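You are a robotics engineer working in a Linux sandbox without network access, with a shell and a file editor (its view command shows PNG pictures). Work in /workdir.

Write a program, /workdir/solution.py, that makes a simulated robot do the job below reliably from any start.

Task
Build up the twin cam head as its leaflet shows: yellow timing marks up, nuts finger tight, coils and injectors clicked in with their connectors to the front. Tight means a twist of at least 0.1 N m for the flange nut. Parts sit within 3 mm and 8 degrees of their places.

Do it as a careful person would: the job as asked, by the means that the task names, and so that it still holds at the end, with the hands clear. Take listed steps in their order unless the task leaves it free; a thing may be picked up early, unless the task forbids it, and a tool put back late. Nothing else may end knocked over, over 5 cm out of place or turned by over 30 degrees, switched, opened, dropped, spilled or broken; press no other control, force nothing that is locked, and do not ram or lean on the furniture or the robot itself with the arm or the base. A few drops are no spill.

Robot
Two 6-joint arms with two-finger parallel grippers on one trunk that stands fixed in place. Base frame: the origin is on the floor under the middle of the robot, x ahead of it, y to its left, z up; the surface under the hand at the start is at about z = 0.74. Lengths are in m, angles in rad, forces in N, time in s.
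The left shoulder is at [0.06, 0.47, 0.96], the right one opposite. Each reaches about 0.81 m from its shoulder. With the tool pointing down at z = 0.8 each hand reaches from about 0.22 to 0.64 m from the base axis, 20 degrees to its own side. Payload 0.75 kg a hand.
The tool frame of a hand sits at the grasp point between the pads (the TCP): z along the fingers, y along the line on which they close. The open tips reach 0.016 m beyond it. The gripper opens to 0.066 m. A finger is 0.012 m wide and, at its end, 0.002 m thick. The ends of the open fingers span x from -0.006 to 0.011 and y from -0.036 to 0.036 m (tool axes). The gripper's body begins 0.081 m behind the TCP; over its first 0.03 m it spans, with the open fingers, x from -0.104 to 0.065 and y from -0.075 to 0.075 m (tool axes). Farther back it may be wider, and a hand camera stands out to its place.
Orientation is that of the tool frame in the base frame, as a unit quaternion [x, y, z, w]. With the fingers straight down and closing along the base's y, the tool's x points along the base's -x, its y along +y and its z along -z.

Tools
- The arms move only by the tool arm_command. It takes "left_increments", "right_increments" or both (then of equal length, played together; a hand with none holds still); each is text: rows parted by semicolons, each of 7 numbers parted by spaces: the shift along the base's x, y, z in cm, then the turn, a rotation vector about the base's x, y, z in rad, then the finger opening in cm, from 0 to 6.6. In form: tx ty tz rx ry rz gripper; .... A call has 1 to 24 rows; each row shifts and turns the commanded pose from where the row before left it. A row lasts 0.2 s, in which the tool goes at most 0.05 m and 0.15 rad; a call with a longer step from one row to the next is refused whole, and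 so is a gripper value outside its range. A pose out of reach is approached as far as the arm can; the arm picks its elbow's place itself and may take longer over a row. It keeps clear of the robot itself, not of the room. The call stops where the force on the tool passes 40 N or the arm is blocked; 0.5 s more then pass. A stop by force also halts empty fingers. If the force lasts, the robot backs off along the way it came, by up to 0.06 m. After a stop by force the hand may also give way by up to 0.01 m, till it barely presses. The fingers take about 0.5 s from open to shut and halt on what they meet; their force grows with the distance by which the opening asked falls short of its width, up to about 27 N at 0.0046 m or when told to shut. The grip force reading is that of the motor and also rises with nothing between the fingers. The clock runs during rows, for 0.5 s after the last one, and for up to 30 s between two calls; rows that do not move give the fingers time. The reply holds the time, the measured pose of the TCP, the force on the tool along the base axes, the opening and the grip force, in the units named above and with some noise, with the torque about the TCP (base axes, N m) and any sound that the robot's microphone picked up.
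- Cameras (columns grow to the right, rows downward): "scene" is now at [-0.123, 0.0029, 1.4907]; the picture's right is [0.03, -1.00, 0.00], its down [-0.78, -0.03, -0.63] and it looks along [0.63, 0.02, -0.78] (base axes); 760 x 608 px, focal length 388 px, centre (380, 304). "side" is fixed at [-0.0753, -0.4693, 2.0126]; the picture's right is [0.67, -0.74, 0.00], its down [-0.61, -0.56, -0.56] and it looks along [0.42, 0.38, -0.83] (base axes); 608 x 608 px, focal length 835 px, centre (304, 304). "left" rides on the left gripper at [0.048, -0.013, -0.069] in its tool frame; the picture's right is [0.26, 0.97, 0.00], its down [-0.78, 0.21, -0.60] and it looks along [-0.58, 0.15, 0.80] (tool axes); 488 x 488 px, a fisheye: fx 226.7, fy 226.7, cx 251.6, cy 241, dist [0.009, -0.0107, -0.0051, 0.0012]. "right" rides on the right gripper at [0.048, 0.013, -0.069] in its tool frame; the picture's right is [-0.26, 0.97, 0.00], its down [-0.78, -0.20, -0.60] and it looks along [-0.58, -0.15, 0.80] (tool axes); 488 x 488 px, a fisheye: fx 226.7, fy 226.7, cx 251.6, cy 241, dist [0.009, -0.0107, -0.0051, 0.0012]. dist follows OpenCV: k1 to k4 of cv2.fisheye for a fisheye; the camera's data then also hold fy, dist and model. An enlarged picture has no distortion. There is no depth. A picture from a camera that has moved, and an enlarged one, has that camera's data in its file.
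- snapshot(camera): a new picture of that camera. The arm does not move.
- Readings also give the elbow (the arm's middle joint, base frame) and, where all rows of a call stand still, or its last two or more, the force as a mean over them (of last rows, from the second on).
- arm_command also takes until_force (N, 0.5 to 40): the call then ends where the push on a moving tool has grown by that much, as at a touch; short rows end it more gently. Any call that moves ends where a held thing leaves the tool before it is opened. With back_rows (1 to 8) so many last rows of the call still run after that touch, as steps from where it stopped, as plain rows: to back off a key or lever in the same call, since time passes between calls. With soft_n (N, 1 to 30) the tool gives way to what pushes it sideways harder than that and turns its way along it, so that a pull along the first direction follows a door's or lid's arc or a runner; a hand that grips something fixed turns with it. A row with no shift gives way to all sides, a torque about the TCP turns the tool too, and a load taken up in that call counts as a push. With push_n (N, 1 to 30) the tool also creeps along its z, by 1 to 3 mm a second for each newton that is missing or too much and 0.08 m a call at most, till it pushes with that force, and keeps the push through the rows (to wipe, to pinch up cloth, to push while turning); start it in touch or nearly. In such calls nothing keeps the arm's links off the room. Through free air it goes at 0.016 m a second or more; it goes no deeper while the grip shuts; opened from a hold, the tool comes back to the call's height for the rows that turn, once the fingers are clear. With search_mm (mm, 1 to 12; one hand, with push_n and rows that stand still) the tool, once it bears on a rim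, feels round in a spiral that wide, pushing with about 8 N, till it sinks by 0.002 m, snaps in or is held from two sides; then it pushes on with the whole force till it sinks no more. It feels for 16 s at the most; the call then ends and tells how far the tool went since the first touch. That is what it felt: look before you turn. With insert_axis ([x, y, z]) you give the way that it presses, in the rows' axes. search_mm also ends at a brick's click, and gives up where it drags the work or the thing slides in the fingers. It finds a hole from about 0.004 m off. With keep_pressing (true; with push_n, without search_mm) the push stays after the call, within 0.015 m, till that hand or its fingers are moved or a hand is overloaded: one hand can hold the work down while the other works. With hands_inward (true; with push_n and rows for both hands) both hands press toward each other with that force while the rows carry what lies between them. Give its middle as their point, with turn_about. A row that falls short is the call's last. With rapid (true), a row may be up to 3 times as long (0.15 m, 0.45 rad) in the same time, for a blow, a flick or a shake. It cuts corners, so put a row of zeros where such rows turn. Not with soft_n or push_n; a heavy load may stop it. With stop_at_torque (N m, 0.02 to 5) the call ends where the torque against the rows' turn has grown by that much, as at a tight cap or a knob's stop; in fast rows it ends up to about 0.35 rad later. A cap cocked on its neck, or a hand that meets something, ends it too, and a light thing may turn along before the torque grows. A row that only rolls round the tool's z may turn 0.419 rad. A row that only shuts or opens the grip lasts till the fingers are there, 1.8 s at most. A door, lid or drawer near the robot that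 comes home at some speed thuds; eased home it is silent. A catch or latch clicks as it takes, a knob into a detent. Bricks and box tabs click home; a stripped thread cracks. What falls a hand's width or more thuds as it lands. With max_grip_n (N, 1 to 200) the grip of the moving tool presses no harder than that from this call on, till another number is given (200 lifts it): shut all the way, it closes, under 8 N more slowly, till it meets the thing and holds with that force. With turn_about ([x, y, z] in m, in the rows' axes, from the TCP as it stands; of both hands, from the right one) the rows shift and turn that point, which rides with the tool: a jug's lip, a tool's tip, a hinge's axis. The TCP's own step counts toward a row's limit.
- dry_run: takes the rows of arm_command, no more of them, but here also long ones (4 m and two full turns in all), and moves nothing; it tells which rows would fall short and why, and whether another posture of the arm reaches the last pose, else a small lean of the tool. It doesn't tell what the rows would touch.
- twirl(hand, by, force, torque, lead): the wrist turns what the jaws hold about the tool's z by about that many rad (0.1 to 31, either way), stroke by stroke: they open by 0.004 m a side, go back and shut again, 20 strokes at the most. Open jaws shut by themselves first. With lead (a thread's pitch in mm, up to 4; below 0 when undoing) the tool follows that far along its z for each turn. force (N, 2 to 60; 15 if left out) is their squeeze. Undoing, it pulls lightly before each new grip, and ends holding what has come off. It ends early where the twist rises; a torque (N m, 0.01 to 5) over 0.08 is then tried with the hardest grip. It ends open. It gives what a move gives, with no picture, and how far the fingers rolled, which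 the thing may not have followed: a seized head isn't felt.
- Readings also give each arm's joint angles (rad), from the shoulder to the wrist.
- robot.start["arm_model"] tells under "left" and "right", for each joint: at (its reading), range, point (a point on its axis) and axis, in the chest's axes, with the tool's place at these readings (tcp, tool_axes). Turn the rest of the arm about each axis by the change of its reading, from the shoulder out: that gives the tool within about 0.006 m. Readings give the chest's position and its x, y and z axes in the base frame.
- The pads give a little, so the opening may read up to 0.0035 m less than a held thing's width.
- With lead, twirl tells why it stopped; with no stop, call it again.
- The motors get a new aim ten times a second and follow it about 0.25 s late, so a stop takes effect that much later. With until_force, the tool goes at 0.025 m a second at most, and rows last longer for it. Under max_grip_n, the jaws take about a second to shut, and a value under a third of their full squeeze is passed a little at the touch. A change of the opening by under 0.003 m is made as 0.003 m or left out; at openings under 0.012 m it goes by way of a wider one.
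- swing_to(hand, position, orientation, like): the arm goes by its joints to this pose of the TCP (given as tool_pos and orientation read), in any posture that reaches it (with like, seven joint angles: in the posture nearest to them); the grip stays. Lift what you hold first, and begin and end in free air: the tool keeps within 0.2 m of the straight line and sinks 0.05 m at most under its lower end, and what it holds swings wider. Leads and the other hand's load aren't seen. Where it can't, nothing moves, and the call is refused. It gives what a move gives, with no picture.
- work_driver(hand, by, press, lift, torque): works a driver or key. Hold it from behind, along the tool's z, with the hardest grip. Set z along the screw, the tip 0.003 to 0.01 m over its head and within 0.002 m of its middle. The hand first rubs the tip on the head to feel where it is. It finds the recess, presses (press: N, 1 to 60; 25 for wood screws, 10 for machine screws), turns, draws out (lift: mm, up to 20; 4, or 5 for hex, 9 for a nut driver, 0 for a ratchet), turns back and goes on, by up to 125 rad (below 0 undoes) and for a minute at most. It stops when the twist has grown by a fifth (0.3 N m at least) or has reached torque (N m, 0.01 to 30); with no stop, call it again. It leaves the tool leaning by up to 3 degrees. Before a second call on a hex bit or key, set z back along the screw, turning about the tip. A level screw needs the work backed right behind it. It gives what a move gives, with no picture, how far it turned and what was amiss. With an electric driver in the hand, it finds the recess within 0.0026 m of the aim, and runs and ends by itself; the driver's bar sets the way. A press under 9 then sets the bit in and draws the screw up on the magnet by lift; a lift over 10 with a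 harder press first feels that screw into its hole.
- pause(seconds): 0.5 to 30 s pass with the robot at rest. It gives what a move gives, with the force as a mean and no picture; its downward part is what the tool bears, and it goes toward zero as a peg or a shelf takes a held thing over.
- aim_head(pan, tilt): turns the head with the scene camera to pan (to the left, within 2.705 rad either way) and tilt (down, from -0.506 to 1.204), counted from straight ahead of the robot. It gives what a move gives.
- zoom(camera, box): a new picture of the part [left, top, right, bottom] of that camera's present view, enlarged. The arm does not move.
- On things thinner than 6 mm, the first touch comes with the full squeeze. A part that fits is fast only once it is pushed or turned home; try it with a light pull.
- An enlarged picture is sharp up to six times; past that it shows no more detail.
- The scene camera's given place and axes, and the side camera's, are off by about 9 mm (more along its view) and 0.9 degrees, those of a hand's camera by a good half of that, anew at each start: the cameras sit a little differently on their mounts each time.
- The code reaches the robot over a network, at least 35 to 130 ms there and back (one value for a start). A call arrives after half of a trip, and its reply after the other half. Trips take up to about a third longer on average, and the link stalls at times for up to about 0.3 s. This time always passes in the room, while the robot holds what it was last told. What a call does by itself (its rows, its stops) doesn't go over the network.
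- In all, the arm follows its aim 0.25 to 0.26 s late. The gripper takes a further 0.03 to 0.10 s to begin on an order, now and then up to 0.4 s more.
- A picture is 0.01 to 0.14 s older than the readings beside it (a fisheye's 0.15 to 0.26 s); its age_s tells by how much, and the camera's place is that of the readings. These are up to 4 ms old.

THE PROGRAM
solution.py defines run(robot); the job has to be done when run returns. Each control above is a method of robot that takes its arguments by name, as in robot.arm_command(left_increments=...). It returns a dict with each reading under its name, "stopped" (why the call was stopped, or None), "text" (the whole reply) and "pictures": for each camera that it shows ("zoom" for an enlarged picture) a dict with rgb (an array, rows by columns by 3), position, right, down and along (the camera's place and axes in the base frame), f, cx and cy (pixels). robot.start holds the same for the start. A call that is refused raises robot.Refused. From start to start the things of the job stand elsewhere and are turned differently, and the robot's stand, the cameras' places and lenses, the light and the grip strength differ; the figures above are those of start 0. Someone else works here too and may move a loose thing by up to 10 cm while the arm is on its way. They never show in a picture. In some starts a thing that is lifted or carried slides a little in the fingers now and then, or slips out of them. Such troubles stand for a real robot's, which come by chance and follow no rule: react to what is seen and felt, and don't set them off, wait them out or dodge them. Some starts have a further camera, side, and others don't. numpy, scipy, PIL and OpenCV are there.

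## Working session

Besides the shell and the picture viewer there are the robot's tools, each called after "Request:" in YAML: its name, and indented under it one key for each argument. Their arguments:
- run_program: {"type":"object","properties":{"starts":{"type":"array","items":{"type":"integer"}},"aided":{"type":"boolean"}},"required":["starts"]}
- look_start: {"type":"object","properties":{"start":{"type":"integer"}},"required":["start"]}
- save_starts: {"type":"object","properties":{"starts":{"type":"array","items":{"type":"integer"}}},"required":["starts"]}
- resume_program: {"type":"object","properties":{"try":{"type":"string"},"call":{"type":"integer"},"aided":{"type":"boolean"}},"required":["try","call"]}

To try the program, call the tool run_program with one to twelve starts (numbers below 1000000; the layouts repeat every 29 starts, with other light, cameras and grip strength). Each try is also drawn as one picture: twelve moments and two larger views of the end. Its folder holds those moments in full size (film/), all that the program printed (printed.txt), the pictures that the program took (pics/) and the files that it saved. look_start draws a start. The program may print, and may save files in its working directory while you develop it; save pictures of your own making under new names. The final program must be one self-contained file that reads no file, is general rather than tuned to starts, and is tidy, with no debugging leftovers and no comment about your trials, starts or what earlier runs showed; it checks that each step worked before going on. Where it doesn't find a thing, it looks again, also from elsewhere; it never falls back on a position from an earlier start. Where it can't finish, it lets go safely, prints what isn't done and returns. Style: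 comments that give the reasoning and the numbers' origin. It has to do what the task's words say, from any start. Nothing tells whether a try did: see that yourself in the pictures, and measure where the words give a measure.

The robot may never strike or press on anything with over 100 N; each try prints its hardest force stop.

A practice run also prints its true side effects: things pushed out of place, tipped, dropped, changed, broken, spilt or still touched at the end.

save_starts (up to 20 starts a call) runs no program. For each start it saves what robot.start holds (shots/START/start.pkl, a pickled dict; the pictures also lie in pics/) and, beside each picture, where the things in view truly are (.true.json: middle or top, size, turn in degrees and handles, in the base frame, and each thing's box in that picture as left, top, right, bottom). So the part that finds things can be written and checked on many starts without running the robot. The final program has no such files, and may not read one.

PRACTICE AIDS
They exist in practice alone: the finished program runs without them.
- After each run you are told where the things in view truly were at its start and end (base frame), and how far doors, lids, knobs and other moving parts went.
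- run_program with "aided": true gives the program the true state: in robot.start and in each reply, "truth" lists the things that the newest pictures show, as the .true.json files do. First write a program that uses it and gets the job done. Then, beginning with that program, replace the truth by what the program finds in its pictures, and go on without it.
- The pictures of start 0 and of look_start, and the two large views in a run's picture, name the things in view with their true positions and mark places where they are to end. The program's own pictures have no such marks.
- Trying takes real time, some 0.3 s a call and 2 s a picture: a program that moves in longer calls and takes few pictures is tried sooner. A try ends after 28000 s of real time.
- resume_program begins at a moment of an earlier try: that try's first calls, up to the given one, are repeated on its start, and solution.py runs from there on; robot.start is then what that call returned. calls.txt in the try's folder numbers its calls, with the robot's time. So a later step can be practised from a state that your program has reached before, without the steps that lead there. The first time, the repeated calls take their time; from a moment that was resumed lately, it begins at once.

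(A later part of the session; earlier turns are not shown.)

```bash
cd /workdir && cat src/e_arm.py src/f_look.py src/h_parts.py
```

```text
class Calibration:
    """Where the hand truly is at given joint readings.  Nearly all of the error lies in the six
    joints' zeros, the arm's foot and the gripper's seat; these are learnt from the hand's pictures.

    The hand's frame lies midway between the middles of the fingertips, with the tool's axes."""

    DOUBTS = np.r_[np.array([2, 1.5, 2, 4, 3, 3]) * DEG, 13, 13, 5, np.array([0.4, 0.4, 1.2]) * DEG,
                   5, 5, 5, np.full(3, 1.2 * DEG)]
    REST = as_covariance([0.4] * 3 + [0.2 * DEG] * 3)      # what these 18 numbers leave unexplained
    TIPS = shift(5.5, 0, 15.5)

    def __init__(self, kinematics):
        self.kinematics = kinematics
        self.errors, self.covariance = np.zeros(18), np.diag(self.DOUBTS ** 2)
        self.sightings = []

    def parts(self):
        middle = pose((550, 0, 850))        # turning the foot about the work keeps its errors apart
        return middle @ from_six(self.errors[6:12]) @ inv(middle), self.TIPS @ from_six(self.errors[12:])

    def predict(self, q):
        """The hand's pose, and how it changes (in its own axes) with each of the errors."""
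        foot, seat = self.parts()
        tool, points, axes = self.kinematics.chain(q + self.errors[:6])
        T = foot @ tool @ seat
        points = apply(foot, np.vstack([points, [(550, 0, 850)] * 3]))
        axes = np.vstack([axes @ foot[:3, :3].T, np.eye(3)])
        R = T[:3, :3]
        turns = np.hstack([np.cross(axes, T[:3, 3] - points) @ R, axes @ R])
        return T, np.vstack([turns[:6], np.hstack([R, np.zeros((3, 3))]), turns[6:], np.eye(6)]).T

    def joints_for(self, hand, near):
        foot, seat = self.parts()
        q = self.kinematics.inverse(inv(foot) @ hand @ inv(seat), near + self.errors[:6])
        return None if q is None else q - self.errors[:6]

    def doubt(self, q):
        slopes = self.predict(q)[1]
        return slopes @ self.covariance @ slopes.T + self.REST

    def learn(self, q, hand, covariance):
        self.sightings = self.sightings[-59:] + [(q, hand, np.linalg.inv(covariance + self.REST))]
        for k in range(4 if len(self.sightings) < 8 else 1):
            normal, pull = np.diag(self.DOUBTS ** -2.0), -self.errors / self.DOUBTS ** 2
            for q, hand, weight in self.sightings:
                T, slopes = self.predict(q)
                miss = to_six(inv(T) @ hand)
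                if k or len(self.sightings) >= 8:       # a picture that was misread loses its say
                    weight = weight / (1 + miss @ weight @ miss / 20)
                normal += slopes.T @ weight @ slopes
                pull += slopes.T @ weight @ miss
            self.covariance = np.linalg.inv(normal)
            self.errors = self.errors + self.covariance @ pull


class Trouble(Exception):
    """A step did not work out."""


class Drive:
    """The command of an arm's joints, and where it leaves them.

    Each joint is a spring with dry friction: it rests until its command has crossed a band whose
    middle is offset by the arm's weight.  The numbers come from a few hundred small test moves."""

    STIFFNESS = np.array([43, 265, 227, 37, 37, 10.4]) * 1000.0     # N mm per rad
    # The sag per mm of lever of the elbow, the wrist and the tool; the friction grows with it.
    SAG = np.array([[0, 13.7, 0, 0, 0, 0], [0, 24, 24.7, 0, 0, 0], [0, 12.3, 12.7, 0, 17, 0]]) * 1e-6
    BAND, GROWTH = np.array([4.6, 1.4, 4.7, 1.7, 1.4, 5]) / 1000, np.array([0, 0.565, 0.33, 0, 0.4, 0])
    # Every shift lands a little off.  So does every turn, and that error stays till the next turn.
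    SHIFT_SCATTER, TURN_SCATTER = 0.35, 0.003

    def __init__(self, kinematics, q):
        self.kinematics, self.load = kinematics, 0.0
        self.stray, self.scale = np.zeros(3), np.ones(6)
        self.covariance = np.diag(np.r_[np.zeros(9), 0.2, 0.05, 0.1, 0.2, 0.2, 0.1] ** 2)      # command, stray, scale
        self.lose(q)

    def slack(self, q):
        """The middle and the half width of each joint's band."""
        T, points, axes = self.kinematics.chain(q)
        levers = [np.sum(axes * np.cross(p - points, -Z), 1) for p in (points[2], points[4], T[:3, 3])]
        sag = -np.sum(self.SAG * levers, 0) - self.load * levers[2] / self.STIFFNESS
        return sag, (self.BAND + self.GROWTH * np.abs(sag)) * self.scale

    def strain(self, q):
        """The torque of the arm's weight and its load on the shoulder, in N m."""
        return -self.slack(q)[0][1] * self.STIFFNESS[1] / 1000

    def to_joints(self, q):
        return np.linalg.inv(self.kinematics.jacobian(q)[1])

    def lead(self, q):
        """How far each joint's command lies from the middle of its band."""
        return self.command + self.to_joints(q)[:, 3:] @ self.stray - q - self.slack(q)[0]

    def forget(self, part, covariance):
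        self.covariance[part], self.covariance[:, part] = 0, 0
        self.covariance[part, part] = covariance

    def lose(self, q):
        """The robot has changed the command by itself."""
        sag, band = self.slack(q)
        self.command = q + sag
        self.forget(slice(6), np.diag((2 * band + 0.005) ** 2))

    def carry(self, load, q):
        before = self.slack(q)[0]
        self.load = load
        self.covariance[:6, :6] += np.diag((0.3 * (self.slack(q)[0] - before)) ** 2)

    def sent(self, command, turned):
        self.covariance[:6, :6] += np.diag(0.0002 ** 2 + (0.003 * (command - self.command)) ** 2)
        self.command = command
        if turned:
            self.stray = np.zeros(3)
            self.forget(slice(6, 9), np.eye(3) * self.TURN_SCATTER ** 2)

    def learn(self, q, ways):
        """In free air every joint rests within its band, and one that has just crept along a known
        way (1 or -1) rests at its edge."""
        band, to_joints, lead = self.slack(q)[1], self.to_joints(q), self.lead(q)
        ways = np.where((ways == 0) & (np.abs(lead) > band), np.sign(lead), ways)
        used = np.flatnonzero(ways)
        slopes = np.c_[np.eye(6), to_joints[:, 3:], -np.diag(ways * band / self.scale)][used]
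        noise = self.SHIFT_SCATTER ** 2 * to_joints[used, :3] @ to_joints[used, :3].T + 0.001 ** 2 * np.eye(len(used))
        gain = self.covariance @ slopes.T @ np.linalg.inv(slopes @ self.covariance @ slopes.T + noise)
        change = gain @ (ways * band - lead)[used]
        self.covariance -= gain @ slopes @ self.covariance
        self.command, self.stray = self.command + change[:6], self.stray + change[6:9]
        self.scale = np.clip(self.scale + change[9:], 0.6, 1.5)


class Arm:
    """One arm with its gripper and camera."""

    def __init__(self, robot, side):
        self.robot, self.side, start = robot, side, robot.start
        chest = pose(np.array(start["chest position"]) * 1000, squared(np.array(start["chest axes"]).T))
        self.kinematics = Kinematics(start["arm_model"][side], chest)
        self.calibration = Calibration(self.kinematics)
        self.hand = Body("hand", np.eye(4))
        self.fingers = [Body("finger", np.eye(4), finger_shape(s), self.hand) for s in (-1, 1)]
        self.rest, self.rest_at = np.zeros(6), np.zeros(3)
        self.read(start)
        self.drive = Drive(self.kinematics, self.q)
        seen = start["pictures"][side]
        self.camera = Body("camera", inv(self.hand.T) @ camera_pose(seen), parent=self.hand)
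        self.opening = min(self.width, 66.0)
        self.held = None
        self.random = np.random.default_rng(0)

    # -- where it is

    def read(self, reply):
        side = self.side
        self.reply = reply
        self.width = reply[side + "_gripper_width"] * 1000
        self.force = np.array(reply[side + "_force"], float)
        for s, finger in zip((-1, 1), self.fingers):
            finger.T = shift(0, s * self.width / 2, 0)
        # The joint readings come in steps of 0.1 degree; the tool's position is ten times finer.
        q = np.array(reply[side + "_joint angles"])[JOINTS]
        tool = pose(np.array(reply[side + "_tool_pos"]) * 1000, Rotation.from_quat(reply[side + "_orientation"]).as_matrix())
        T, J = self.kinematics.jacobian(q)
        weighted = J.T * np.repeat([(0.0006 / 0.08) ** 2, 1], 3)
        self.q = q + np.linalg.solve(weighted @ J + np.eye(6), weighted @ difference(tool, T))
        T = self.calibration.predict(self.q)[0]
        self.hand.T = T @ from_six(self.rest_near(T))

    def rest_near(self, T):
        """What the last picture showed beyond the calibration holds only near where it was taken."""
        return self.rest * np.exp(-(np.linalg.norm(T[:3, 3] - self.rest_at) / 120) ** 2)

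    def seen(self, covariance):
        """A picture has just put the hand where it truly is."""
        if covariance is not None:
            self.calibration.learn(self.q, self.hand.T.copy(), covariance)
        self.rest = to_six(inv(self.calibration.predict(self.q)[0]) @ self.hand.T)
        self.rest_at = self.hand.T[:3, 3].copy()

    def joints_for(self, hand, near=None):
        return self.calibration.joints_for(hand @ inv(from_six(self.rest_near(hand))), self.q if near is None else near)

    # -- moving

    def play(self, steps, command, hold=2, opening=None, **options):
        """Send these steps of the commanded pose, which end at that command of the joints.  Given
        an opening, the fingers go there first."""
        rows = [np.r_[s[:3] / 10, s[3:]] for s in steps] + [np.zeros(6)] * hold
        if opening is not None:
            self.opening, rows = opening, [np.zeros(6)] + rows
        short = False
        for first in range(0, len(rows), 24):
            text = ";".join(" ".join(f"{v:.5f}" for v in (*row, self.opening / 10)) for row in rows[first:first + 24])
            self.read(self.robot.arm_command(**{self.side + "_increments": text}, **options))
            if self.held and self.width < self.held.width - 4.5:
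                self.lost()
            if self.reply["stopped"]:
                log('   STOPPED', self.reply["stopped"], self.force)
                self.drive.lose(self.q)
                return False
            short |= "out of reach" in self.reply["text"]
        self.drive.sent(command, np.abs(rows)[:, 3:].sum() > 0.01)
        if short:
            log('   SHORT')
            self.drive.lose(self.q)
        return True

    def lost(self):
        part, self.held = self.held, None
        part.attach(None)
        log('   LOST', part.name, six(to_six(part.T)), self.reply["stopped"], self.reply.get("heard"), 't', self.reply['t'])
        self.drive.carry(0.0, self.q)
        self.drive.lose(self.q)
        raise Trouble(f"the {part.name} slipped out of the fingers")

    def steps_through(self, commands, longest=49):
        poses = [self.kinematics.forward(c) for c in commands]
        steps = []
        for before, after in zip(poses, poses[1:]):
            step = difference(after, before)
            n = int(max(np.linalg.norm(step[:3]) / longest, np.linalg.norm(step[3:]) / 0.148)) + 1
            steps += [step / n] * n
        return steps

    def spared(self, poses):
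        """Under a camshaft the shoulder stalls when it has to rise against more than 10.4 N m.  Beyond
        9.8 N m it is kept from rising, and the elbow and wrist do the lifting by rolling the shaft."""
        def rolled(angle):
            return T @ self.held.T @ turn(angle * Y) @ inv(self.held.T)

        def shoulder(angle):
            found = self.joints_for(rolled(angle), q)
            return np.inf if found is None else found[1]

        q, roll, result = self.q, 0.0, []
        for k, T in enumerate(poses + poses[-1:] * 30):
            spare = 9.8 - self.drive.strain(q)
            if k >= len(poses) and (roll == 0 or spare < 0):
                break
            highest = q[1] - (0.008 + 0.016 * spare) * (spare > 0)
            low, roll = max(0.0, roll - 0.06), roll + 0.3
            if shoulder(low) >= highest:
                roll = low
            while roll - low > 1e-5:
                middle = (low + roll) / 2
                low, roll = (low, middle) if shoulder(middle) >= highest else (middle, roll)
            result.append(rolled(roll))
            q = self.joints_for(result[-1], q)
            if q is None:
                break
        return result

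    def follow(self, poses, free=True, push=np.zeros(6), longest=49, **options):
        """Take the hand through these poses, one a row, with a steady push (N and N mm) if asked.
        Each joint's slack is taken up as it sets off or turns back."""
        drive, path = self.drive, [self.q]
        commands, lead = [drive.command], drive.lead(self.q)
        for T in self.spared(poses) if drive.load > 3 else poses:
            q = self.joints_for(T, path[-1])
            if q is None or np.abs(q - path[-1]).max() > 0.9:
                raise Trouble(f"the {self.side} arm does not reach {T[:3, 3].round()}")
            sag, band = drive.slack(q)
            lead = np.clip(np.clip(lead, -band, band) + band * (q - path[-1]) / 0.001, -band, band)
            commands.append(q + sag + lead + self.kinematics.jacobian(q)[1].T @ push / drive.STIFFNESS)
            path.append(q)
        done = self.play(self.steps_through(commands, longest), commands[-1], **options)
        if free and not done:
            raise Trouble(f"the {self.side} arm was stopped on its way")
        if free:                # a fast joint overshoots its edge
            gentle = np.abs(np.diff(path, axis=0)).max() < 0.03
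            drive.learn(self.q, np.sign(lead) * (gentle & (np.sign(lead) * (self.q - path[0]) > 0.003) & (np.abs(lead) >= band)))
        return done

    def go(self, *goals, pace=30.0, **options):
        """Straight from goal to goal at so many mm a row, easing in and out.  Under a load a jerk
        shows as a force, and the stop that follows would let the arm sag, so it goes slower then."""
        poses, before, pace = [], self.hand.T, min(pace, 13 if self.drive.load else pace)
        for goal in goals:
            way = difference(goal, before)
            rows = max(np.linalg.norm(way[:3]) / pace, np.linalg.norm(way[3:]) / min(0.11, pace / 150))
            n = int(np.ceil(rows + 1.5)) if rows > 0.3 else 1
            pacing = np.minimum(np.minimum(np.arange(n, 0, -1) / 3, np.arange(1, n + 1) / 2), 1)
            poses += [moved(before, way * s) for s in np.cumsum(pacing) / pacing.sum()]
            before = goal
        return self.follow(poses, longest=49 if self.drive.load > 3 else min(49, 1.6 * pace), **options)

    def orbit(self, start, point, angle, drop=0.0, **options):
        """Swing the hand from that pose round the vertical through a point."""
        n = int(abs(angle) / 0.125) + 2
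        pacing = np.minimum(np.minimum(np.arange(n, 0, -1), np.arange(1, n + 1)) / 2, 1)
        return self.follow([shift(z=-drop * s) @ about(point, angle * s) @ start for s in np.cumsum(pacing) / pacing.sum()], **options)

    def slide(self, points, by, upright=0.5, pace=6.0, free=True, **options):
        """Shift these points of the hand by rows that don't turn, as they land the most precisely.
        Each row is the one of many that is expected to miss least, given the scatter and the slack;
        a miss in height counts `upright` times as much as one across."""
        drive, points = self.drive, np.reshape(points, (-1, 3))
        by = np.broadcast_to(by, points.shape)
        n = max(1, int(np.ceil(np.linalg.norm(by.mean(0)) / pace)))
        q, before, command, lead, steps = self.q, self.q, drive.command, drive.lead(self.q), []
        start = apply(self.calibration.predict(q)[0], points)
        band, to_joints = drive.slack(q)[1], drive.to_joints(q)
        draws = self.random.normal(size=(24, 18))
        errors = draws[:, :15] @ np.linalg.cholesky(drive.covariance + 1e-12 * np.eye(15)).T
        scatter = errors[:, :6] + np.c_[drive.SHIFT_SCATTER * draws[:, 15:], errors[:, 6:9]] @ to_joints.T
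        scatter = np.vstack([scatter, -scatter])[:, None]
        weights = np.tile((1, 1, upright), len(points)) / np.sqrt(len(points))
        for k in range(1, n + 1):
            T, slopes = self.calibration.predict(q)
            wanted = start + by * k / n - apply(T, points)
            effect = np.vstack([T[:3, :3] @ (slopes[:3, :6] + np.cross(slopes[3:, :6].T, p).T) for p in points])
            to_joints, step = drive.to_joints(command)[:, :3], wanted.mean(0)
            for spread in (8, 3, 1.2, 0.5):
                tries = np.vstack([step, step + self.random.normal(0, spread, (200, 3))])
                total = lead + scatter + tries @ to_joints.T
                misses = ((total - np.clip(total, -band, band)) @ effect.T - wanted.ravel()) * weights
                step = tries[np.argmin(np.sum(misses ** 2, 2).mean(0) + 0.001 * np.sum((tries - wanted.mean(0)) ** 2, 1))]
            total = lead + to_joints @ step
            lead = np.clip(total, -band, band)
            q = q + total - lead
            command = self.kinematics.inverse(shift(*step) @ self.kinematics.forward(command), command)
            if command is None:
                raise Trouble(f"the {self.side} arm is at the end of its reach")
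            steps.append(np.r_[step, 0, 0, 0])
        done = self.play(steps, command, **options)
        note(slide=(by.mean(0), (apply(self.calibration.predict(q)[0], points) - start).mean(0), (apply(self.calibration.predict(self.q)[0], points) - start).mean(0), free))
        if done and free:
            drive.learn(self.q, np.sign(self.q - before) * (np.abs(self.q - before) > 0.002))
        return done

    def sink(self, points, goals, within, above=0.0, back=Z, tries=10):
        """Bring these points of the hand down to a little above their goals and that near across.
        The way is corrected while going down, since joints that keep their way are the most exact."""
        for _ in range(tries):
            misses = np.reshape(goals - apply(self.hand.T, points), (-1, 3))
            across = misses - np.outer(misses @ back, back)
            height, off = -np.max(misses @ back) - above, np.linalg.norm(across.mean(0))
            if off < within and -1.0 < height < 1.3:
                return True
            rise = -max(height * 0.6, min(height, 2.5)) if height > 0.5 else 0.5 - height + 2.5 * (off > within)
            self.slide(points, across + rise * back)
        return False

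    def press(self, point, down, round=0.0, laps=1, **options):
        """Push down at a point of the hand with so many N, and sideways in a circle with so many.
        A plain shift would skid outwards, as the wrist gives way more than the shoulder."""
        drive, (T, J) = self.drive, self.kinematics.jacobian(self.q)
        (sag, band), lever = drive.slack(self.q), apply(self.hand.T, point) - self.hand.T[:3, 3] + T[:3, :3] @ Calibration.TIPS[:3, 3]
        angles = np.arange(8 * laps + 1) * np.pi / 4 if round else []
        commands = [drive.command]
        for force in [(0, 0, -down / 2), *[(round * np.cos(a), round * np.sin(a), -down) for a in angles], (0, 0, -down)]:
            spring = J.T @ np.r_[force, np.cross(lever, force)] / drive.STIFFNESS
            commands.append(self.q + sag + spring + np.clip(5 * spring, -band, band))
        return self.play(self.steps_through(commands), commands[-1], **options)

    def bear(self, load):
        """Stand still with the joints' springs carrying so many N at the fingers, and no more."""
        self.drive.carry(load, self.q)
        commands = [self.drive.command, self.q + self.drive.slack(self.q)[0]]
        return self.play(self.steps_through(commands), commands[-1])

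    def grip(self, opening, **options):
        return self.play([], self.drive.command, opening=opening, **options)

    # -- looking

    def snapshot(self):
        """The picture is a quarter of a second old, so the arm must have come to rest first."""
        self.read(self.robot.pause(seconds=0.5))
        return View(self.robot.snapshot(camera=self.side)["pictures"][self.side], self.camera)

    def zoom(self, view, middle, span):
        return zoom(self.robot, self.side, view, middle, span)


def camera_pose(picture):
    axes = np.array([picture["right"], picture["down"], picture["along"]]).T
    return pose(np.array(picture["position"]) * 1000, squared(axes))


def zoom(robot, name, view, middle, span):
    """An enlarged picture, so many pixels of the view wide, round that pixel."""
    half = np.array([1, view.size[1] / view.size[0]]) * span / 2
    middle = np.clip(middle, half, view.size - half)
    box = [float(v) for v in np.r_[middle - half, middle + half]]
    return View(robot.zoom(camera=name, box=box)["pictures"]["zoom"], view.camera)


def find_camera_mount(arm):
    """Find the hand's camera from how it sees its own fingers at three openings."""
    shots = []
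    for opening in (66, 40, 20):
        arm.grip(opening)
        picture = arm.robot.zoom(camera=arm.side, box=[130, 130, 370, 370])["pictures"]["zoom"]
        shots.append((View(picture, arm.camera), [Body("finger", f.T, f.shape, arm.hand) for f in arm.fingers]))
    # The given place of the camera lies some 5 mm too near the fingertips, and up to 10 mm off that.
    steps = [shift(*s) for s in itertools.product(np.arange(-12, 12.1, 1.5), np.arange(-12, 12.1, 1.5), range(-8, 19, 2))]
    motions = arm.hand.T @ np.array(steps) @ inv(arm.hand.T)
    best = steps[np.argmax(sum(sweep(view, fingers, motions, 4) for view, fingers in shots))]
    arm.camera.T = inv(best) @ arm.camera.T
    fit = Fit(dict(shots), None, {arm.camera: [3, 3, 3] + [0.5 * DEG] * 3}, doubts=(10, 8, 6, 4, 3, 2, 1.5, 1, 1))
    return fit


def sight(arm, marks, view):
    """Find the hand from its camera's view of things whose places are known."""
    believed, doubt = arm.hand.T, arm.calibration.doubt(arm.q)
    obstacles = arm.fingers + [arm.held] * bool(arm.held)
    if Fit([view], marks, {}, obstacles, (1,)).votes()[1] < 60:     # too little of them is in view
        return None
    spread = np.sqrt(np.trace(doubt[:3, :3]))
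    for widen in (1, 2, 4):
        arm.hand.T = believed
        if spread * widen > 1.8:
            cast_about(view, marks, arm.hand, doubt * widen ** 2, obstacles, tries=3000 + widen)
        fit = Fit([view], marks, {arm.hand: doubt * (3 * widen) ** 2}, obstacles, (5, 4, 3, 2, 1.5, 1, 1), {arm.hand: believed})
        if fit.quality() > 0.55:
            return fit
    arm.hand.T = believed
    return None


# ---------------------------------------------------------------- the loose parts

def hold(point, tilt, azimuth=0.0):
    """The hand's pose with the lowest spot of its pads at that point."""
    return pose(point, aim(azimuth * DEG, tilt * DEG)) @ shift(x=-4 * np.clip(tilt / 25, -1, 1))


def spins(count):
    return [turn(2 * np.pi * k / count * Z) for k in range(count)]


class Part(Body):
    """A loose thing, with the grasps (poses of the hand in its frame) to fetch it and to fit it."""

    turns = spins(1)        # those that leave it looking the same
    weight = 0.0            # in N, where the joints feel it
    rest = np.eye(4)        # how it stands on the bench
    stage_yaw = 0.0         # how it is put down for the left hand
    lying = (2, 2, 0.3, 0.003, 0.003, 0.05)        # doubts about its pose before it is picked up
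    gripped = (1, 0.5, 1, 0.02, 0.04, 0.03)        # and in the fingers
    plain = 0.6             # the least share of its edges that shows when it is there
    fetch = []
    placed = False          # whether it has been let go at its seat

    def __init__(self, T=np.eye(4), parent=None):
        super().__init__(self.name, T, self.shape, parent)
        points = self.shape.rows[:, :3]
        self.middle = (points.min(0) + points.max(0)) / 2
        self.reach = np.linalg.norm(points - self.middle, axis=1).max()

    @property
    def centre(self):
        return apply(self.world, self.middle)


class Tappet(Part):
    name, shape, turns, width, opening = "tappet", tappet_shape(), spins(24), 27.9, 38
    lying, gripped, plain = (1.5, 1.5, 0.3, 0.005, 0.005, 0.001), (1, 1, 1, 0.04, 0.04, 0.001), 0.55
    fetch = [hold((0, 0, 12), tilt) for tilt in (0, 10, 20, 30)]
    fit = [hold((0, 0, 14), tilt) for tilt in range(10, 46, 5)]


def shaft_grasp(tilt, lean, way):
    """Across the coloured band, the fingers tipped round the shaft and leaning that way along it."""
    along = unit((np.tan(tilt * DEG), way * np.tan(lean * DEG), -1))
    closing = way * unit(np.cross(Y, along))
    return pose((0, 2, 0), np.c_[np.cross(closing, along), closing, along]) @ shift(z=7)


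class Camshaft(Part):
    name, shape, width, opening, weight = "camshaft", camshaft_shape(), 21.0, 34, 6.0
    rest = shift(z=20.3) @ turn(4 * DEG * X)        # on its sprocket and its last cam
    lying, gripped, plain = (2, 2, 1, 0.01, 0.08, 0.02), (1, 1, 1, 0.04, 0.04, 0.02), 0.55
    fetch = [shaft_grasp(tilt, lean, 1) for tilt in (46, 41, 36) for lean in (0, 5, 10)]
    fit = [shaft_grasp(tilt, lean, -1) for tilt in (40, 36, 32, 28) for lean in (0, 5, 10)]


class Bridge(Part):
    name, shape, turns, width, opening, weight = "bridge", bridge_shape(), spins(2), 18.0, 32, 1.0
    stage_yaw = -30 * DEG
    lying, gripped, plain = (2.5, 2.5, 0.5, 0.003, 0.003, 0.03), (1, 0.5, 1, 0.02, 0.04, 0.015), 0.7
    fetch = [hold((x, 0, 6), tilt) for x in (0, 20, -20) for tilt in (0, 10, 20, 30)]
    fit = [hold((x, 0, 8), tilt) for x in (0, -10, -20) for tilt in range(10, 47, 6)]


def nut_grasp(tilt):
    return hold((tilt / 28, 0, 4.5), tilt)


class Nut(Part):
    name, shape, turns, width, opening = "nut", nut_shape(), spins(6), NUT_FLATS, 26
    stage_yaw = -30 * DEG
    lying, gripped = (2, 2, 0.3, 0.003, 0.003, 0.1), (1, 0.5, 1, 0.02, 0.03, 0.03)
    fetch = [hold((0, 0, 5.5), tilt) for tilt in (0, 10, 20, 30)]


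class Injector(Part):
    name, shape, width, opening = "injector", injector_shape(), 17.4, 28
    lying, gripped = (1.5, 1.5, 1, 0.02, 0.02, 0.05), (1, 0.5, 1, 0.03, 0.03, 0.03)
    length, depth = INJECTOR_LENGTH, 16.0       # how deep its tip goes in
    # With steeper fingers the camera would miss its tip.
    fit = [hold((0, 0, -25), tilt, azimuth) for azimuth in (0, -12, 12) for tilt in range(25, 46, 5)]


class Coil(Part):
    name, shape, width, opening = "coil", coil_shape(), 29.5, 43
    lying, gripped = Injector.lying, Injector.gripped
    length, depth = COIL_LENGTH, 59.5
    fit = [hold((0, 0, -14), tilt) for tilt in range(25, 51, 5)]
```

```bash
cd /workdir && cat src/a_geom.py src/b_vision.py
```

```text
import itertools

import cv2
import numpy as np
from scipy.fft import fft2, ifft2
from scipy.linalg import block_diag
from scipy.spatial.transform import Rotation

# Lengths are in mm and angles in rad throughout; the robot's metres and centimetres
# appear only where it is called.  A pose is a 4 x 4 matrix.
DEG = np.pi / 180
X, Y, Z = np.eye(3)


def unit(v):
    v = np.asarray(v, float)
    return v / np.maximum(np.linalg.norm(v, axis=-1, keepdims=True), 1e-12)


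def rot(vector):
    return Rotation.from_rotvec(np.array(vector, float)).as_matrix()


def rotvec(matrix):
    return Rotation.from_matrix(matrix).as_rotvec()


def pose(position=(0, 0, 0), matrix=np.eye(3)):
    T = np.eye(4)
    T[:3, :3], T[:3, 3] = matrix, position
    return T


def shift(x=0.0, y=0.0, z=0.0):
    return pose((x, y, z))


def turn(vector):
    return pose(matrix=rot(vector))


def inv(T):
    return pose(-T[:3, :3].T @ T[:3, 3], T[:3, :3].T)


def apply(T, points):
    return np.asarray(points, float) @ T[:3, :3].T + T[:3, 3]


def from_six(v):
    return pose(v[:3], rot(v[3:]))


def to_six(T):
    return np.r_[T[:3, 3], rotvec(T[:3, :3])]


def yaw_of(T):
    return np.arctan2(T[1, 0], T[0, 0])


def wrap(angle, period=2 * np.pi):
    return (angle + period / 2) % period - period / 2


def lean_of(T):
    """Angle between a pose's z and the vertical."""
    return np.arccos(np.clip(T[2, 2], -1, 1))


def squared(matrix):
    """The rotation nearest to a matrix of rounded numbers."""
    u, _, vt = np.linalg.svd(matrix)
    return u @ vt


def difference(A, B):
    """The shift and the turn, in the room's axes, that take pose B to pose A."""
    return np.r_[A[:3, 3] - B[:3, 3], rotvec(A[:3, :3] @ B[:3, :3].T)]


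def moved(T, by):
    return pose(T[:3, 3] + by[:3], rot(by[3:]) @ T[:3, :3])


def about(point, angle):
    """The turn about the vertical through a point."""
    return shift(*point) @ turn(angle * Z) @ shift(*-np.array(point))


# ---------------------------------------------------------------- shapes and their fit to pictures

class Shape:
    """What a camera sees of a rigid thing: points on its sharp edges, points on the axes of
    its round faces (whose outline depends on the view) and convex solids that hide edges."""

    def __init__(self, spacing=3.0):
        self.spacing = spacing
        self.rows = []      # point, direction, length that it stands for, radius of a round face
        self.solids = []    # per solid: outward normals and offsets, middle, radius

    def line(self, a, b, radius=0.0):
        a, b = np.array(a, float), np.array(b, float)
        length = np.linalg.norm(b - a)
        n = max(2, int(round(length / self.spacing)))
        for s in (np.arange(n) + 0.5) / n:
            for r in ((radius, -radius) if radius else (0.0,)):
                self.rows.append(np.r_[a + s * (b - a), unit(b - a), length / n, r])

    def outline(self, corners, closed=True):
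        corners = list(corners)
        for a, b in zip(corners, corners[1:] + corners[:closed]):
            self.line(a, b)

    def circle(self, middle, radius, axis=Z, arc=(0, 2 * np.pi)):
        u, v = plane_axes(axis)
        span = arc[1] - arc[0]
        n = max(int(span * 2.5), int(round(span * radius / self.spacing)), 2)
        for a in arc[0] + span * (np.arange(n) + 0.5) / n:
            self.rows.append(np.r_[middle + radius * (np.cos(a) * u + np.sin(a) * v),
                                   np.cos(a) * v - np.sin(a) * u, span * radius / n, 0])

    def solid(self, ring_a, ring_b):
        """The convex body between two rings of corners, a little shrunk so that it doesn't
        hide its own visible edges."""
        a, b = np.array(ring_a, float), np.array(ring_b, float)
        corners = np.vstack([a, b])
        middle = corners.mean(0)
        normals = unit(np.vstack([np.cross(np.roll(a, -1, 0) - a, b - a),
                                  np.cross(a[1] - a[0], a[2] - a[0]), np.cross(b[1] - b[0], b[2] - b[0])]))
        normals *= np.sign(np.sum(normals * (np.vstack([a, a[0], b[0]]) - middle), 1))[:, None]
        self.solids.append((normals, (corners @ normals.T).max(0) - 0.3, middle,
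                            np.linalg.norm(corners - middle, axis=1).max()))

    def prism(self, ring, along, edges=True):
        ring = np.array(ring, float)
        self.solid(ring, ring + along)
        if edges:
            self.outline(ring)
            self.outline(ring + along)
            for p in ring:
                self.line(p, p + along)

    def box(self, xs, ys, zs, edges=True):
        self.prism(rectangle(xs, ys, zs[0]), Z * (zs[1] - zs[0]), edges)

    def slab(self, xs, ys, zs, corner):
        """A box whose upright edges are rounded: only the rim of its top is sharp."""
        for side in (0, 1):
            self.line((xs[side], ys[0] + corner, zs[1]), (xs[side], ys[1] - corner, zs[1]))
            self.line((xs[0] + corner, ys[side], zs[1]), (xs[1] - corner, ys[side], zs[1]))
        self.box(xs, ys, zs, edges=False)

    def rod(self, a, b, radius, rims=(True, True), sides=True):
        a, b = np.array(a, float), np.array(b, float)
        axis = unit(b - a)
        self.prism(polygon(a, radius, 10, axis), b - a, edges=False)
        if sides:
            self.line(a, b, radius)
        for end, wanted in zip((a, b), rims):
            if wanted:
                self.circle(end, radius, axis)

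    def done(self):
        self.rows = np.array(self.rows).reshape(-1, 8)
        return self


def plane_axes(axis):
    u = unit(np.cross(Y if abs(axis[1]) < 0.9 else Z, axis))
    return u, np.cross(axis, u)


def polygon(middle, radius, sides, axis=Z, start=0.0):
    u, v = plane_axes(axis)
    angles = start + 2 * np.pi * np.arange(sides)[:, None] / sides
    return middle + radius * (np.cos(angles) * u + np.sin(angles) * v)


def rectangle(xs, ys, z):
    return np.array([(xs[0], ys[0], z), (xs[1], ys[0], z), (xs[1], ys[1], z), (xs[0], ys[1], z)], float)


class Body:
    """A rigid thing, a hand or a camera, placed in its parent (or in the room)."""

    def __init__(self, name, T, shape=None, parent=None):
        self.name, self.T, self.shape, self.parent = name, T, shape, parent

    @property
    def world(self):
        return self.T if self.parent is None else self.parent.world @ self.T

    def rides_on(self, other):
        return self is other or (self.parent is not None and self.parent.rides_on(other))

    def attach(self, parent):
        world = self.world
        self.parent, self.T = parent, world if parent is None else inv(parent.world) @ world


class View:
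    """One picture, with the body of the camera that took it (x right, y down, z ahead)."""

    def __init__(self, picture, camera):
        self.camera = camera
        self.rgb = np.asarray(picture["rgb"])
        self.smooth = cv2.GaussianBlur(self.rgb.astype(np.float32), (0, 0), 0.7)
        self.f, self.centre = picture["f"], np.array([picture["cx"], picture["cy"]], float)
        self.dist = np.array(picture["dist"]) if picture.get("model") == "fisheye" else None
        self.size = np.array(self.rgb.shape[1::-1])

    def bent(self, angle):
        return angle * (1 + sum(k * angle ** (2 * i + 2) for i, k in enumerate(self.dist)))

    def project(self, points):
        p = apply(inv(self.camera.world), points)
        if self.dist is None:
            flat = p[..., :2] / np.maximum(p[..., 2:], 1e-3)
        else:
            off = np.maximum(np.linalg.norm(p[..., :2], axis=-1, keepdims=True), 1e-9)
            flat = p[..., :2] / off * self.bent(np.minimum(np.arctan2(off, p[..., 2:]), 1.5))
        return self.centre + self.f * flat - 0.5    # the given centre counts from the picture's corner

    def rays(self, pixels):
        flat = (np.asarray(pixels, float) + 0.5 - self.centre) / self.f
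        ahead = np.ones(flat.shape[:-1] + (1,))
        if self.dist is not None:
            angle = seen = np.linalg.norm(flat, axis=-1, keepdims=True)
            for _ in range(6):
                angle = angle + seen - self.bent(angle)
            flat, ahead = unit(flat) * np.sin(angle), np.cos(angle)
        return unit(np.concatenate([flat, ahead], -1)) @ self.camera.world[:3, :3].T

    def on_level(self, pixels, z):
        """Where these pixels' rays meet the level plane at that height."""
        eye, rays = self.camera.world[:3, 3], self.rays(pixels)
        return eye + rays * (z - eye[2]) / np.minimum(rays[..., 2:], -1e-3)

    def contains(self, pixels, margin=3):
        inside = np.all((pixels > margin) & (pixels < self.size - 1 - margin), -1)
        if self.dist is not None:       # the fisheye's picture is round
            inside &= np.linalg.norm(pixels - self.centre, axis=-1) < 0.49 * self.size[0] - margin
        return inside

    def colours(self, pixels):
        return sample(self.smooth, pixels)


def edge_field(image, blur):
    """Each pixel's edge direction as (cos, sin) of twice its angle, so that clutter sums to zero."""
    gx, gy = (cv2.Sobel(image, cv2.CV_32F, *order) / 8 for order in ((1, 0), (0, 1)))
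    field = np.dstack([np.mean(gx * gx - gy * gy, 2), np.mean(2 * gx * gy, 2)])
    return cv2.GaussianBlur(field / (np.mean(gx * gx + gy * gy, 2, keepdims=True) + 30), (0, 0), blur)


def sample(image, pixels):
    flat = np.asarray(pixels, np.float32).reshape(-1, 2)
    padded = np.resize(flat, (len(flat) // 512 + 1, 512, 2))      # remap wants short sides
    found = cv2.remap(image, padded, None, cv2.INTER_LINEAR, borderMode=cv2.BORDER_REPLICATE)
    return found.reshape(padded.shape[0] * 512, -1)[:len(flat)].reshape(np.shape(pixels)[:-1] + (-1,))


def hidden(points, eye, bodies):
    """Which of these points some solid hides from the eye."""
    result = np.zeros(len(points), bool)
    for body in bodies:
        back = inv(body.world)
        start, local = apply(back, eye), apply(back, points)
        way = local - start
        towards = unit(way)
        for normals, offsets, middle, radius in body.shape.solids:
            miss = np.sum((middle - start) ** 2) - (towards @ (middle - start)) ** 2
            near = np.flatnonzero((miss < radius ** 2) & ~result)
            if len(near):
                rate = way[near] @ normals.T
                cross = (offsets - normals @ start) / np.where(np.abs(rate) < 1e-9, 1e-9, rate)
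                enter = np.maximum(np.where(rate < 0, cross, 0).max(1), 0)
                leave = np.minimum(np.where(rate < 0, 1, cross).min(1), 1)
                result[near] = enter < leave
    return result


def edge_points(body, view, rows):
    """The edge points of these rows of a shape, and their directions, in the room."""
    T = body.world
    points, directions = apply(T, rows[:, :3]), rows[:, 3:6] @ T[:3, :3].T
    if rows[:, 7].any():        # a round face's outline lies where the line of sight grazes it
        to_eye = view.camera.world[:3, 3] - points
        to_eye -= directions * np.sum(to_eye * directions, 1, keepdims=True)
        radius = rows[:, 7:8]
        sine = np.clip(radius / np.maximum(np.linalg.norm(to_eye, axis=1, keepdims=True), 1e-6), -1, 1)
        points = points + radius * (sine * unit(to_eye) + np.sqrt(1 - sine ** 2) * np.cross(directions, unit(to_eye)))
    return points, directions


class Edges:
    """The edges of one body that one view should show, and where the picture has them."""

    def __init__(self, view, body, obstacles):
        self.view, self.body = view, body
        points, _ = edge_points(body, view, body.shape.rows)
        self.index = np.flatnonzero(view.contains(view.project(points)))
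        self.index = self.index[~hidden(points[self.index], view.camera.world[:3, 3], obstacles)]
        self.rows = body.shape.rows[self.index]

    def place(self):
        self.points, directions = edge_points(self.body, self.view, self.rows)
        self.pixels = self.view.project(self.points)
        step = (self.view.project(self.points + 0.1 * directions) - self.pixels) / 0.1
        self.along = unit(step)
        self.across = self.along[:, ::-1] * (1, -1)
        # Points less than 5 px apart tell the same, so they share one vote.
        self.share = np.minimum(np.linalg.norm(step, axis=1) * self.rows[:, 6] / 5, 1)

    def contrast(self, reach):
        """The change of colour across each edge, at whole pixels out to the reach."""
        steps = np.arange(-reach - 1, reach + 2)[None, :, None, None]
        sides = np.array([-1.5, 0, 1.5])[None, None, :, None]
        spots = self.pixels[:, None, None] + steps * self.across[:, None, None] + sides * self.along[:, None, None]
        profile = self.view.colours(spots).mean(2)
        return np.linalg.norm(profile[:, 2:] - profile[:, :-2], axis=2) / np.sqrt(3)

    def match(self, doubt):
        """Pair each point with the picture's clearest edge within about `doubt` pixels."""
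        self.place()
        reach = int(2 * doubt) + 2
        c = self.contrast(reach)
        left, mid, right = c[:, :-2], c[:, 1:-1], c[:, 2:]
        offsets = np.arange(1 - reach, reach) + 0.5 * (left - right) / np.minimum(left - 2 * mid + right, -1e-6)
        strength = np.where((mid >= left) & (mid > right), np.clip((mid - 4) / 20, 0, 1), 0)   # grain reaches 4
        merit = strength * np.exp(-0.5 * np.minimum((offsets / doubt) ** 2, 50))
        best = (np.arange(len(c)), merit.argmax(1))
        self.offset = np.where(strength[best] > 0, offsets[best], 0)
        self.strength = strength[best]
        self.target = self.pixels + self.offset[:, None] * self.across

    def votes(self, within=1.0):
        """How much of the expected edge length was found in place, and how much was expected."""
        return np.sum(self.share * (self.strength > 0.15) * (np.abs(self.offset) < within)), np.sum(self.share)


def as_covariance(doubts):
    doubts = np.array(doubts, float)
    return doubts if doubts.ndim == 2 else np.diag(np.maximum(doubts, 1e-5) ** 2)


class Fit:
    """Moves the free bodies till the edges of the seen bodies lie on those in the pictures.

    `free` maps a body to its six doubts (shifts along and turns about its own axes) or to their
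    covariance, which also tie it to where it was believed to be.  `doubts` is the narrowing
    search in pixels.  With `seen` None, `views` maps each view to the bodies that it shows."""

    def __init__(self, views, seen, free, obstacles=(), doubts=(6, 4, 2.5, 1.5, 1, 1), ties=None):
        self.free = {body: np.linalg.inv(as_covariance(d)) for body, d in free.items()}
        self.ties = {body: body.T.copy() for body in free} | (ties or {})
        shown = views if seen is None else dict.fromkeys(views, seen)
        for i, doubt in enumerate(doubts):
            if i in (0, len(doubts) // 2):
                self.edges = [Edges(view, body, dict.fromkeys([*bodies, *obstacles]))
                              for view, bodies in shown.items() for body in bodies]
                self.edges = [e for e in self.edges if len(e.rows)]
            for e in self.edges:
                e.match(doubt)
            for _ in range(2 if free else 0):
                self.step(doubt)
        for e in self.edges:
            e.match(1.0)

    def step(self, doubt):
        bodies = list(self.free)
        normal = block_diag(*self.free.values())
        pull = normal @ np.concatenate([to_six(inv(b.T) @ self.ties[b]) for b in bodies])
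        for e in self.edges:
            points, _ = edge_points(e.body, e.view, e.rows)
            pixels = e.view.project(points)
            slope = np.stack([np.sum((e.view.project(points + 0.05 * axis) - pixels) * e.across, 1) / 0.05
                              for axis in np.eye(3)], 1)
            miss = np.sum((e.target - pixels) * e.across, 1)
            # An edge's points err together, hence a whole pixel of noise for each.
            weight = e.share * e.strength / (1 + (miss / (0.6 * doubt)) ** 2) / max(1.0, 0.5 * doubt) ** 2
            J = np.zeros((len(points), 6 * len(bodies)))
            for k, b in enumerate(bodies):
                sign = int(e.body.rides_on(b)) - int(e.view.camera.rides_on(b))
                if sign:
                    T = b.world
                    J[:, 6 * k:6 * k + 3] = sign * slope @ T[:3, :3]
                    J[:, 6 * k + 3:6 * k + 6] = sign * np.cross(points - T[:3, 3], slope) @ T[:3, :3]
            normal += J.T @ (J * weight[:, None])
            pull += J.T @ (weight * miss)
        covariance = np.linalg.inv(normal)
        change = covariance @ pull
        self.covariance = {b: covariance[6 * k:6 * k + 6, 6 * k:6 * k + 6] for k, b in enumerate(bodies)}
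        for k, b in enumerate(bodies):
            b.T = b.T @ from_six(change[6 * k:6 * k + 6])

    def votes(self, bodies=None, view=None):
        chosen = [e.votes() for e in self.edges
                  if (bodies is None or e.body in bodies) and view in (None, e.view)]
        return np.sum(chosen, 0) if chosen else np.zeros(2)

    def quality(self, bodies=None, view=None):
        """The share of the expected edges that the pictures show in place."""
        found, expected = self.votes(bodies, view)
        return found / (expected + 3)


def sweep(view, bodies, motions, blur, obstacles=()):
    """How well the picture shows the bodies after each of these small motions in the room."""
    edges = [e for e in (Edges(view, b, list(dict.fromkeys([*bodies, *obstacles]))) for b in bodies) if len(e.rows)]
    if not edges:
        return np.zeros(len(motions))
    for e in edges:
        e.place()
    points, across, share = (np.concatenate([getattr(e, name) for e in edges]) for name in ("points", "across", "share"))
    # 300 points spread evenly along the edges are plenty for a coarse score.
    chosen = np.searchsorted(np.cumsum(share), (np.arange(300) + 0.5) / 300 * share.sum())
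    points, (nx, ny) = points[chosen], across[chosen].T
    wanted = np.stack([nx * nx - ny * ny, 2 * nx * ny], 1)
    field, scores = edge_field(view.smooth, blur), []
    for part in np.array_split(np.array(motions), len(motions) // 500 + 1):
        moved = points @ part[:, :3, :3].transpose(0, 2, 1) + part[:, None, :3, 3]
        scores.append(np.sum(sample(field, view.project(moved)) * wanted, 2).mean(1))
    return np.concatenate(scores)


def cast_about(view, bodies, mover, doubts, obstacles=(), blurs=(5, 3, 2), tries=2000):
    """Put a body or a camera's carrier in the best of many poses within its doubts.  Each round
    searches more narrowly round the winner of the last."""
    root = np.linalg.cholesky(as_covariance(doubts))
    random = np.random.default_rng(tries)
    for k, blur in enumerate(blurs):
        steps = random.normal(size=(tries >> k, 6)) @ root.T * 0.4 ** k
        steps[0] = 0
        changes = np.tile(np.eye(4), (len(steps), 1, 1))
        changes[:, :3, :3], changes[:, :3, 3] = rot(steps[:, 3:]), steps[:, :3]
        motions = mover.world @ changes @ inv(mover.world)
        if view.camera.rides_on(mover):
            motions = np.linalg.inv(motions)
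        mover.T = mover.T @ changes[np.argmax(sweep(view, bodies, motions, blur, obstacles))]


def grid(reach, step):
    line = np.arange(-(reach // step), reach // step + 0.5) * step
    return [(a, b) for a in line for b in line if np.hypot(a, b) <= reach + 1e-9]


def square_up(view, bodies, carrier, reach, obstacles=(), pixels=3.0):
    """Turn the camera's carrier about the lens, by up to that angle, till the bodies line up."""
    eye = view.camera.world
    motions = [eye @ turn((a, b, 0)) @ inv(eye) for a, b in grid(reach, pixels / view.f)]
    best = motions[np.argmax(sweep(view, bodies, motions, 0.7 * pixels, obstacles))]
    carrier.T = carrier.T @ inv(carrier.world) @ inv(best) @ carrier.world
```

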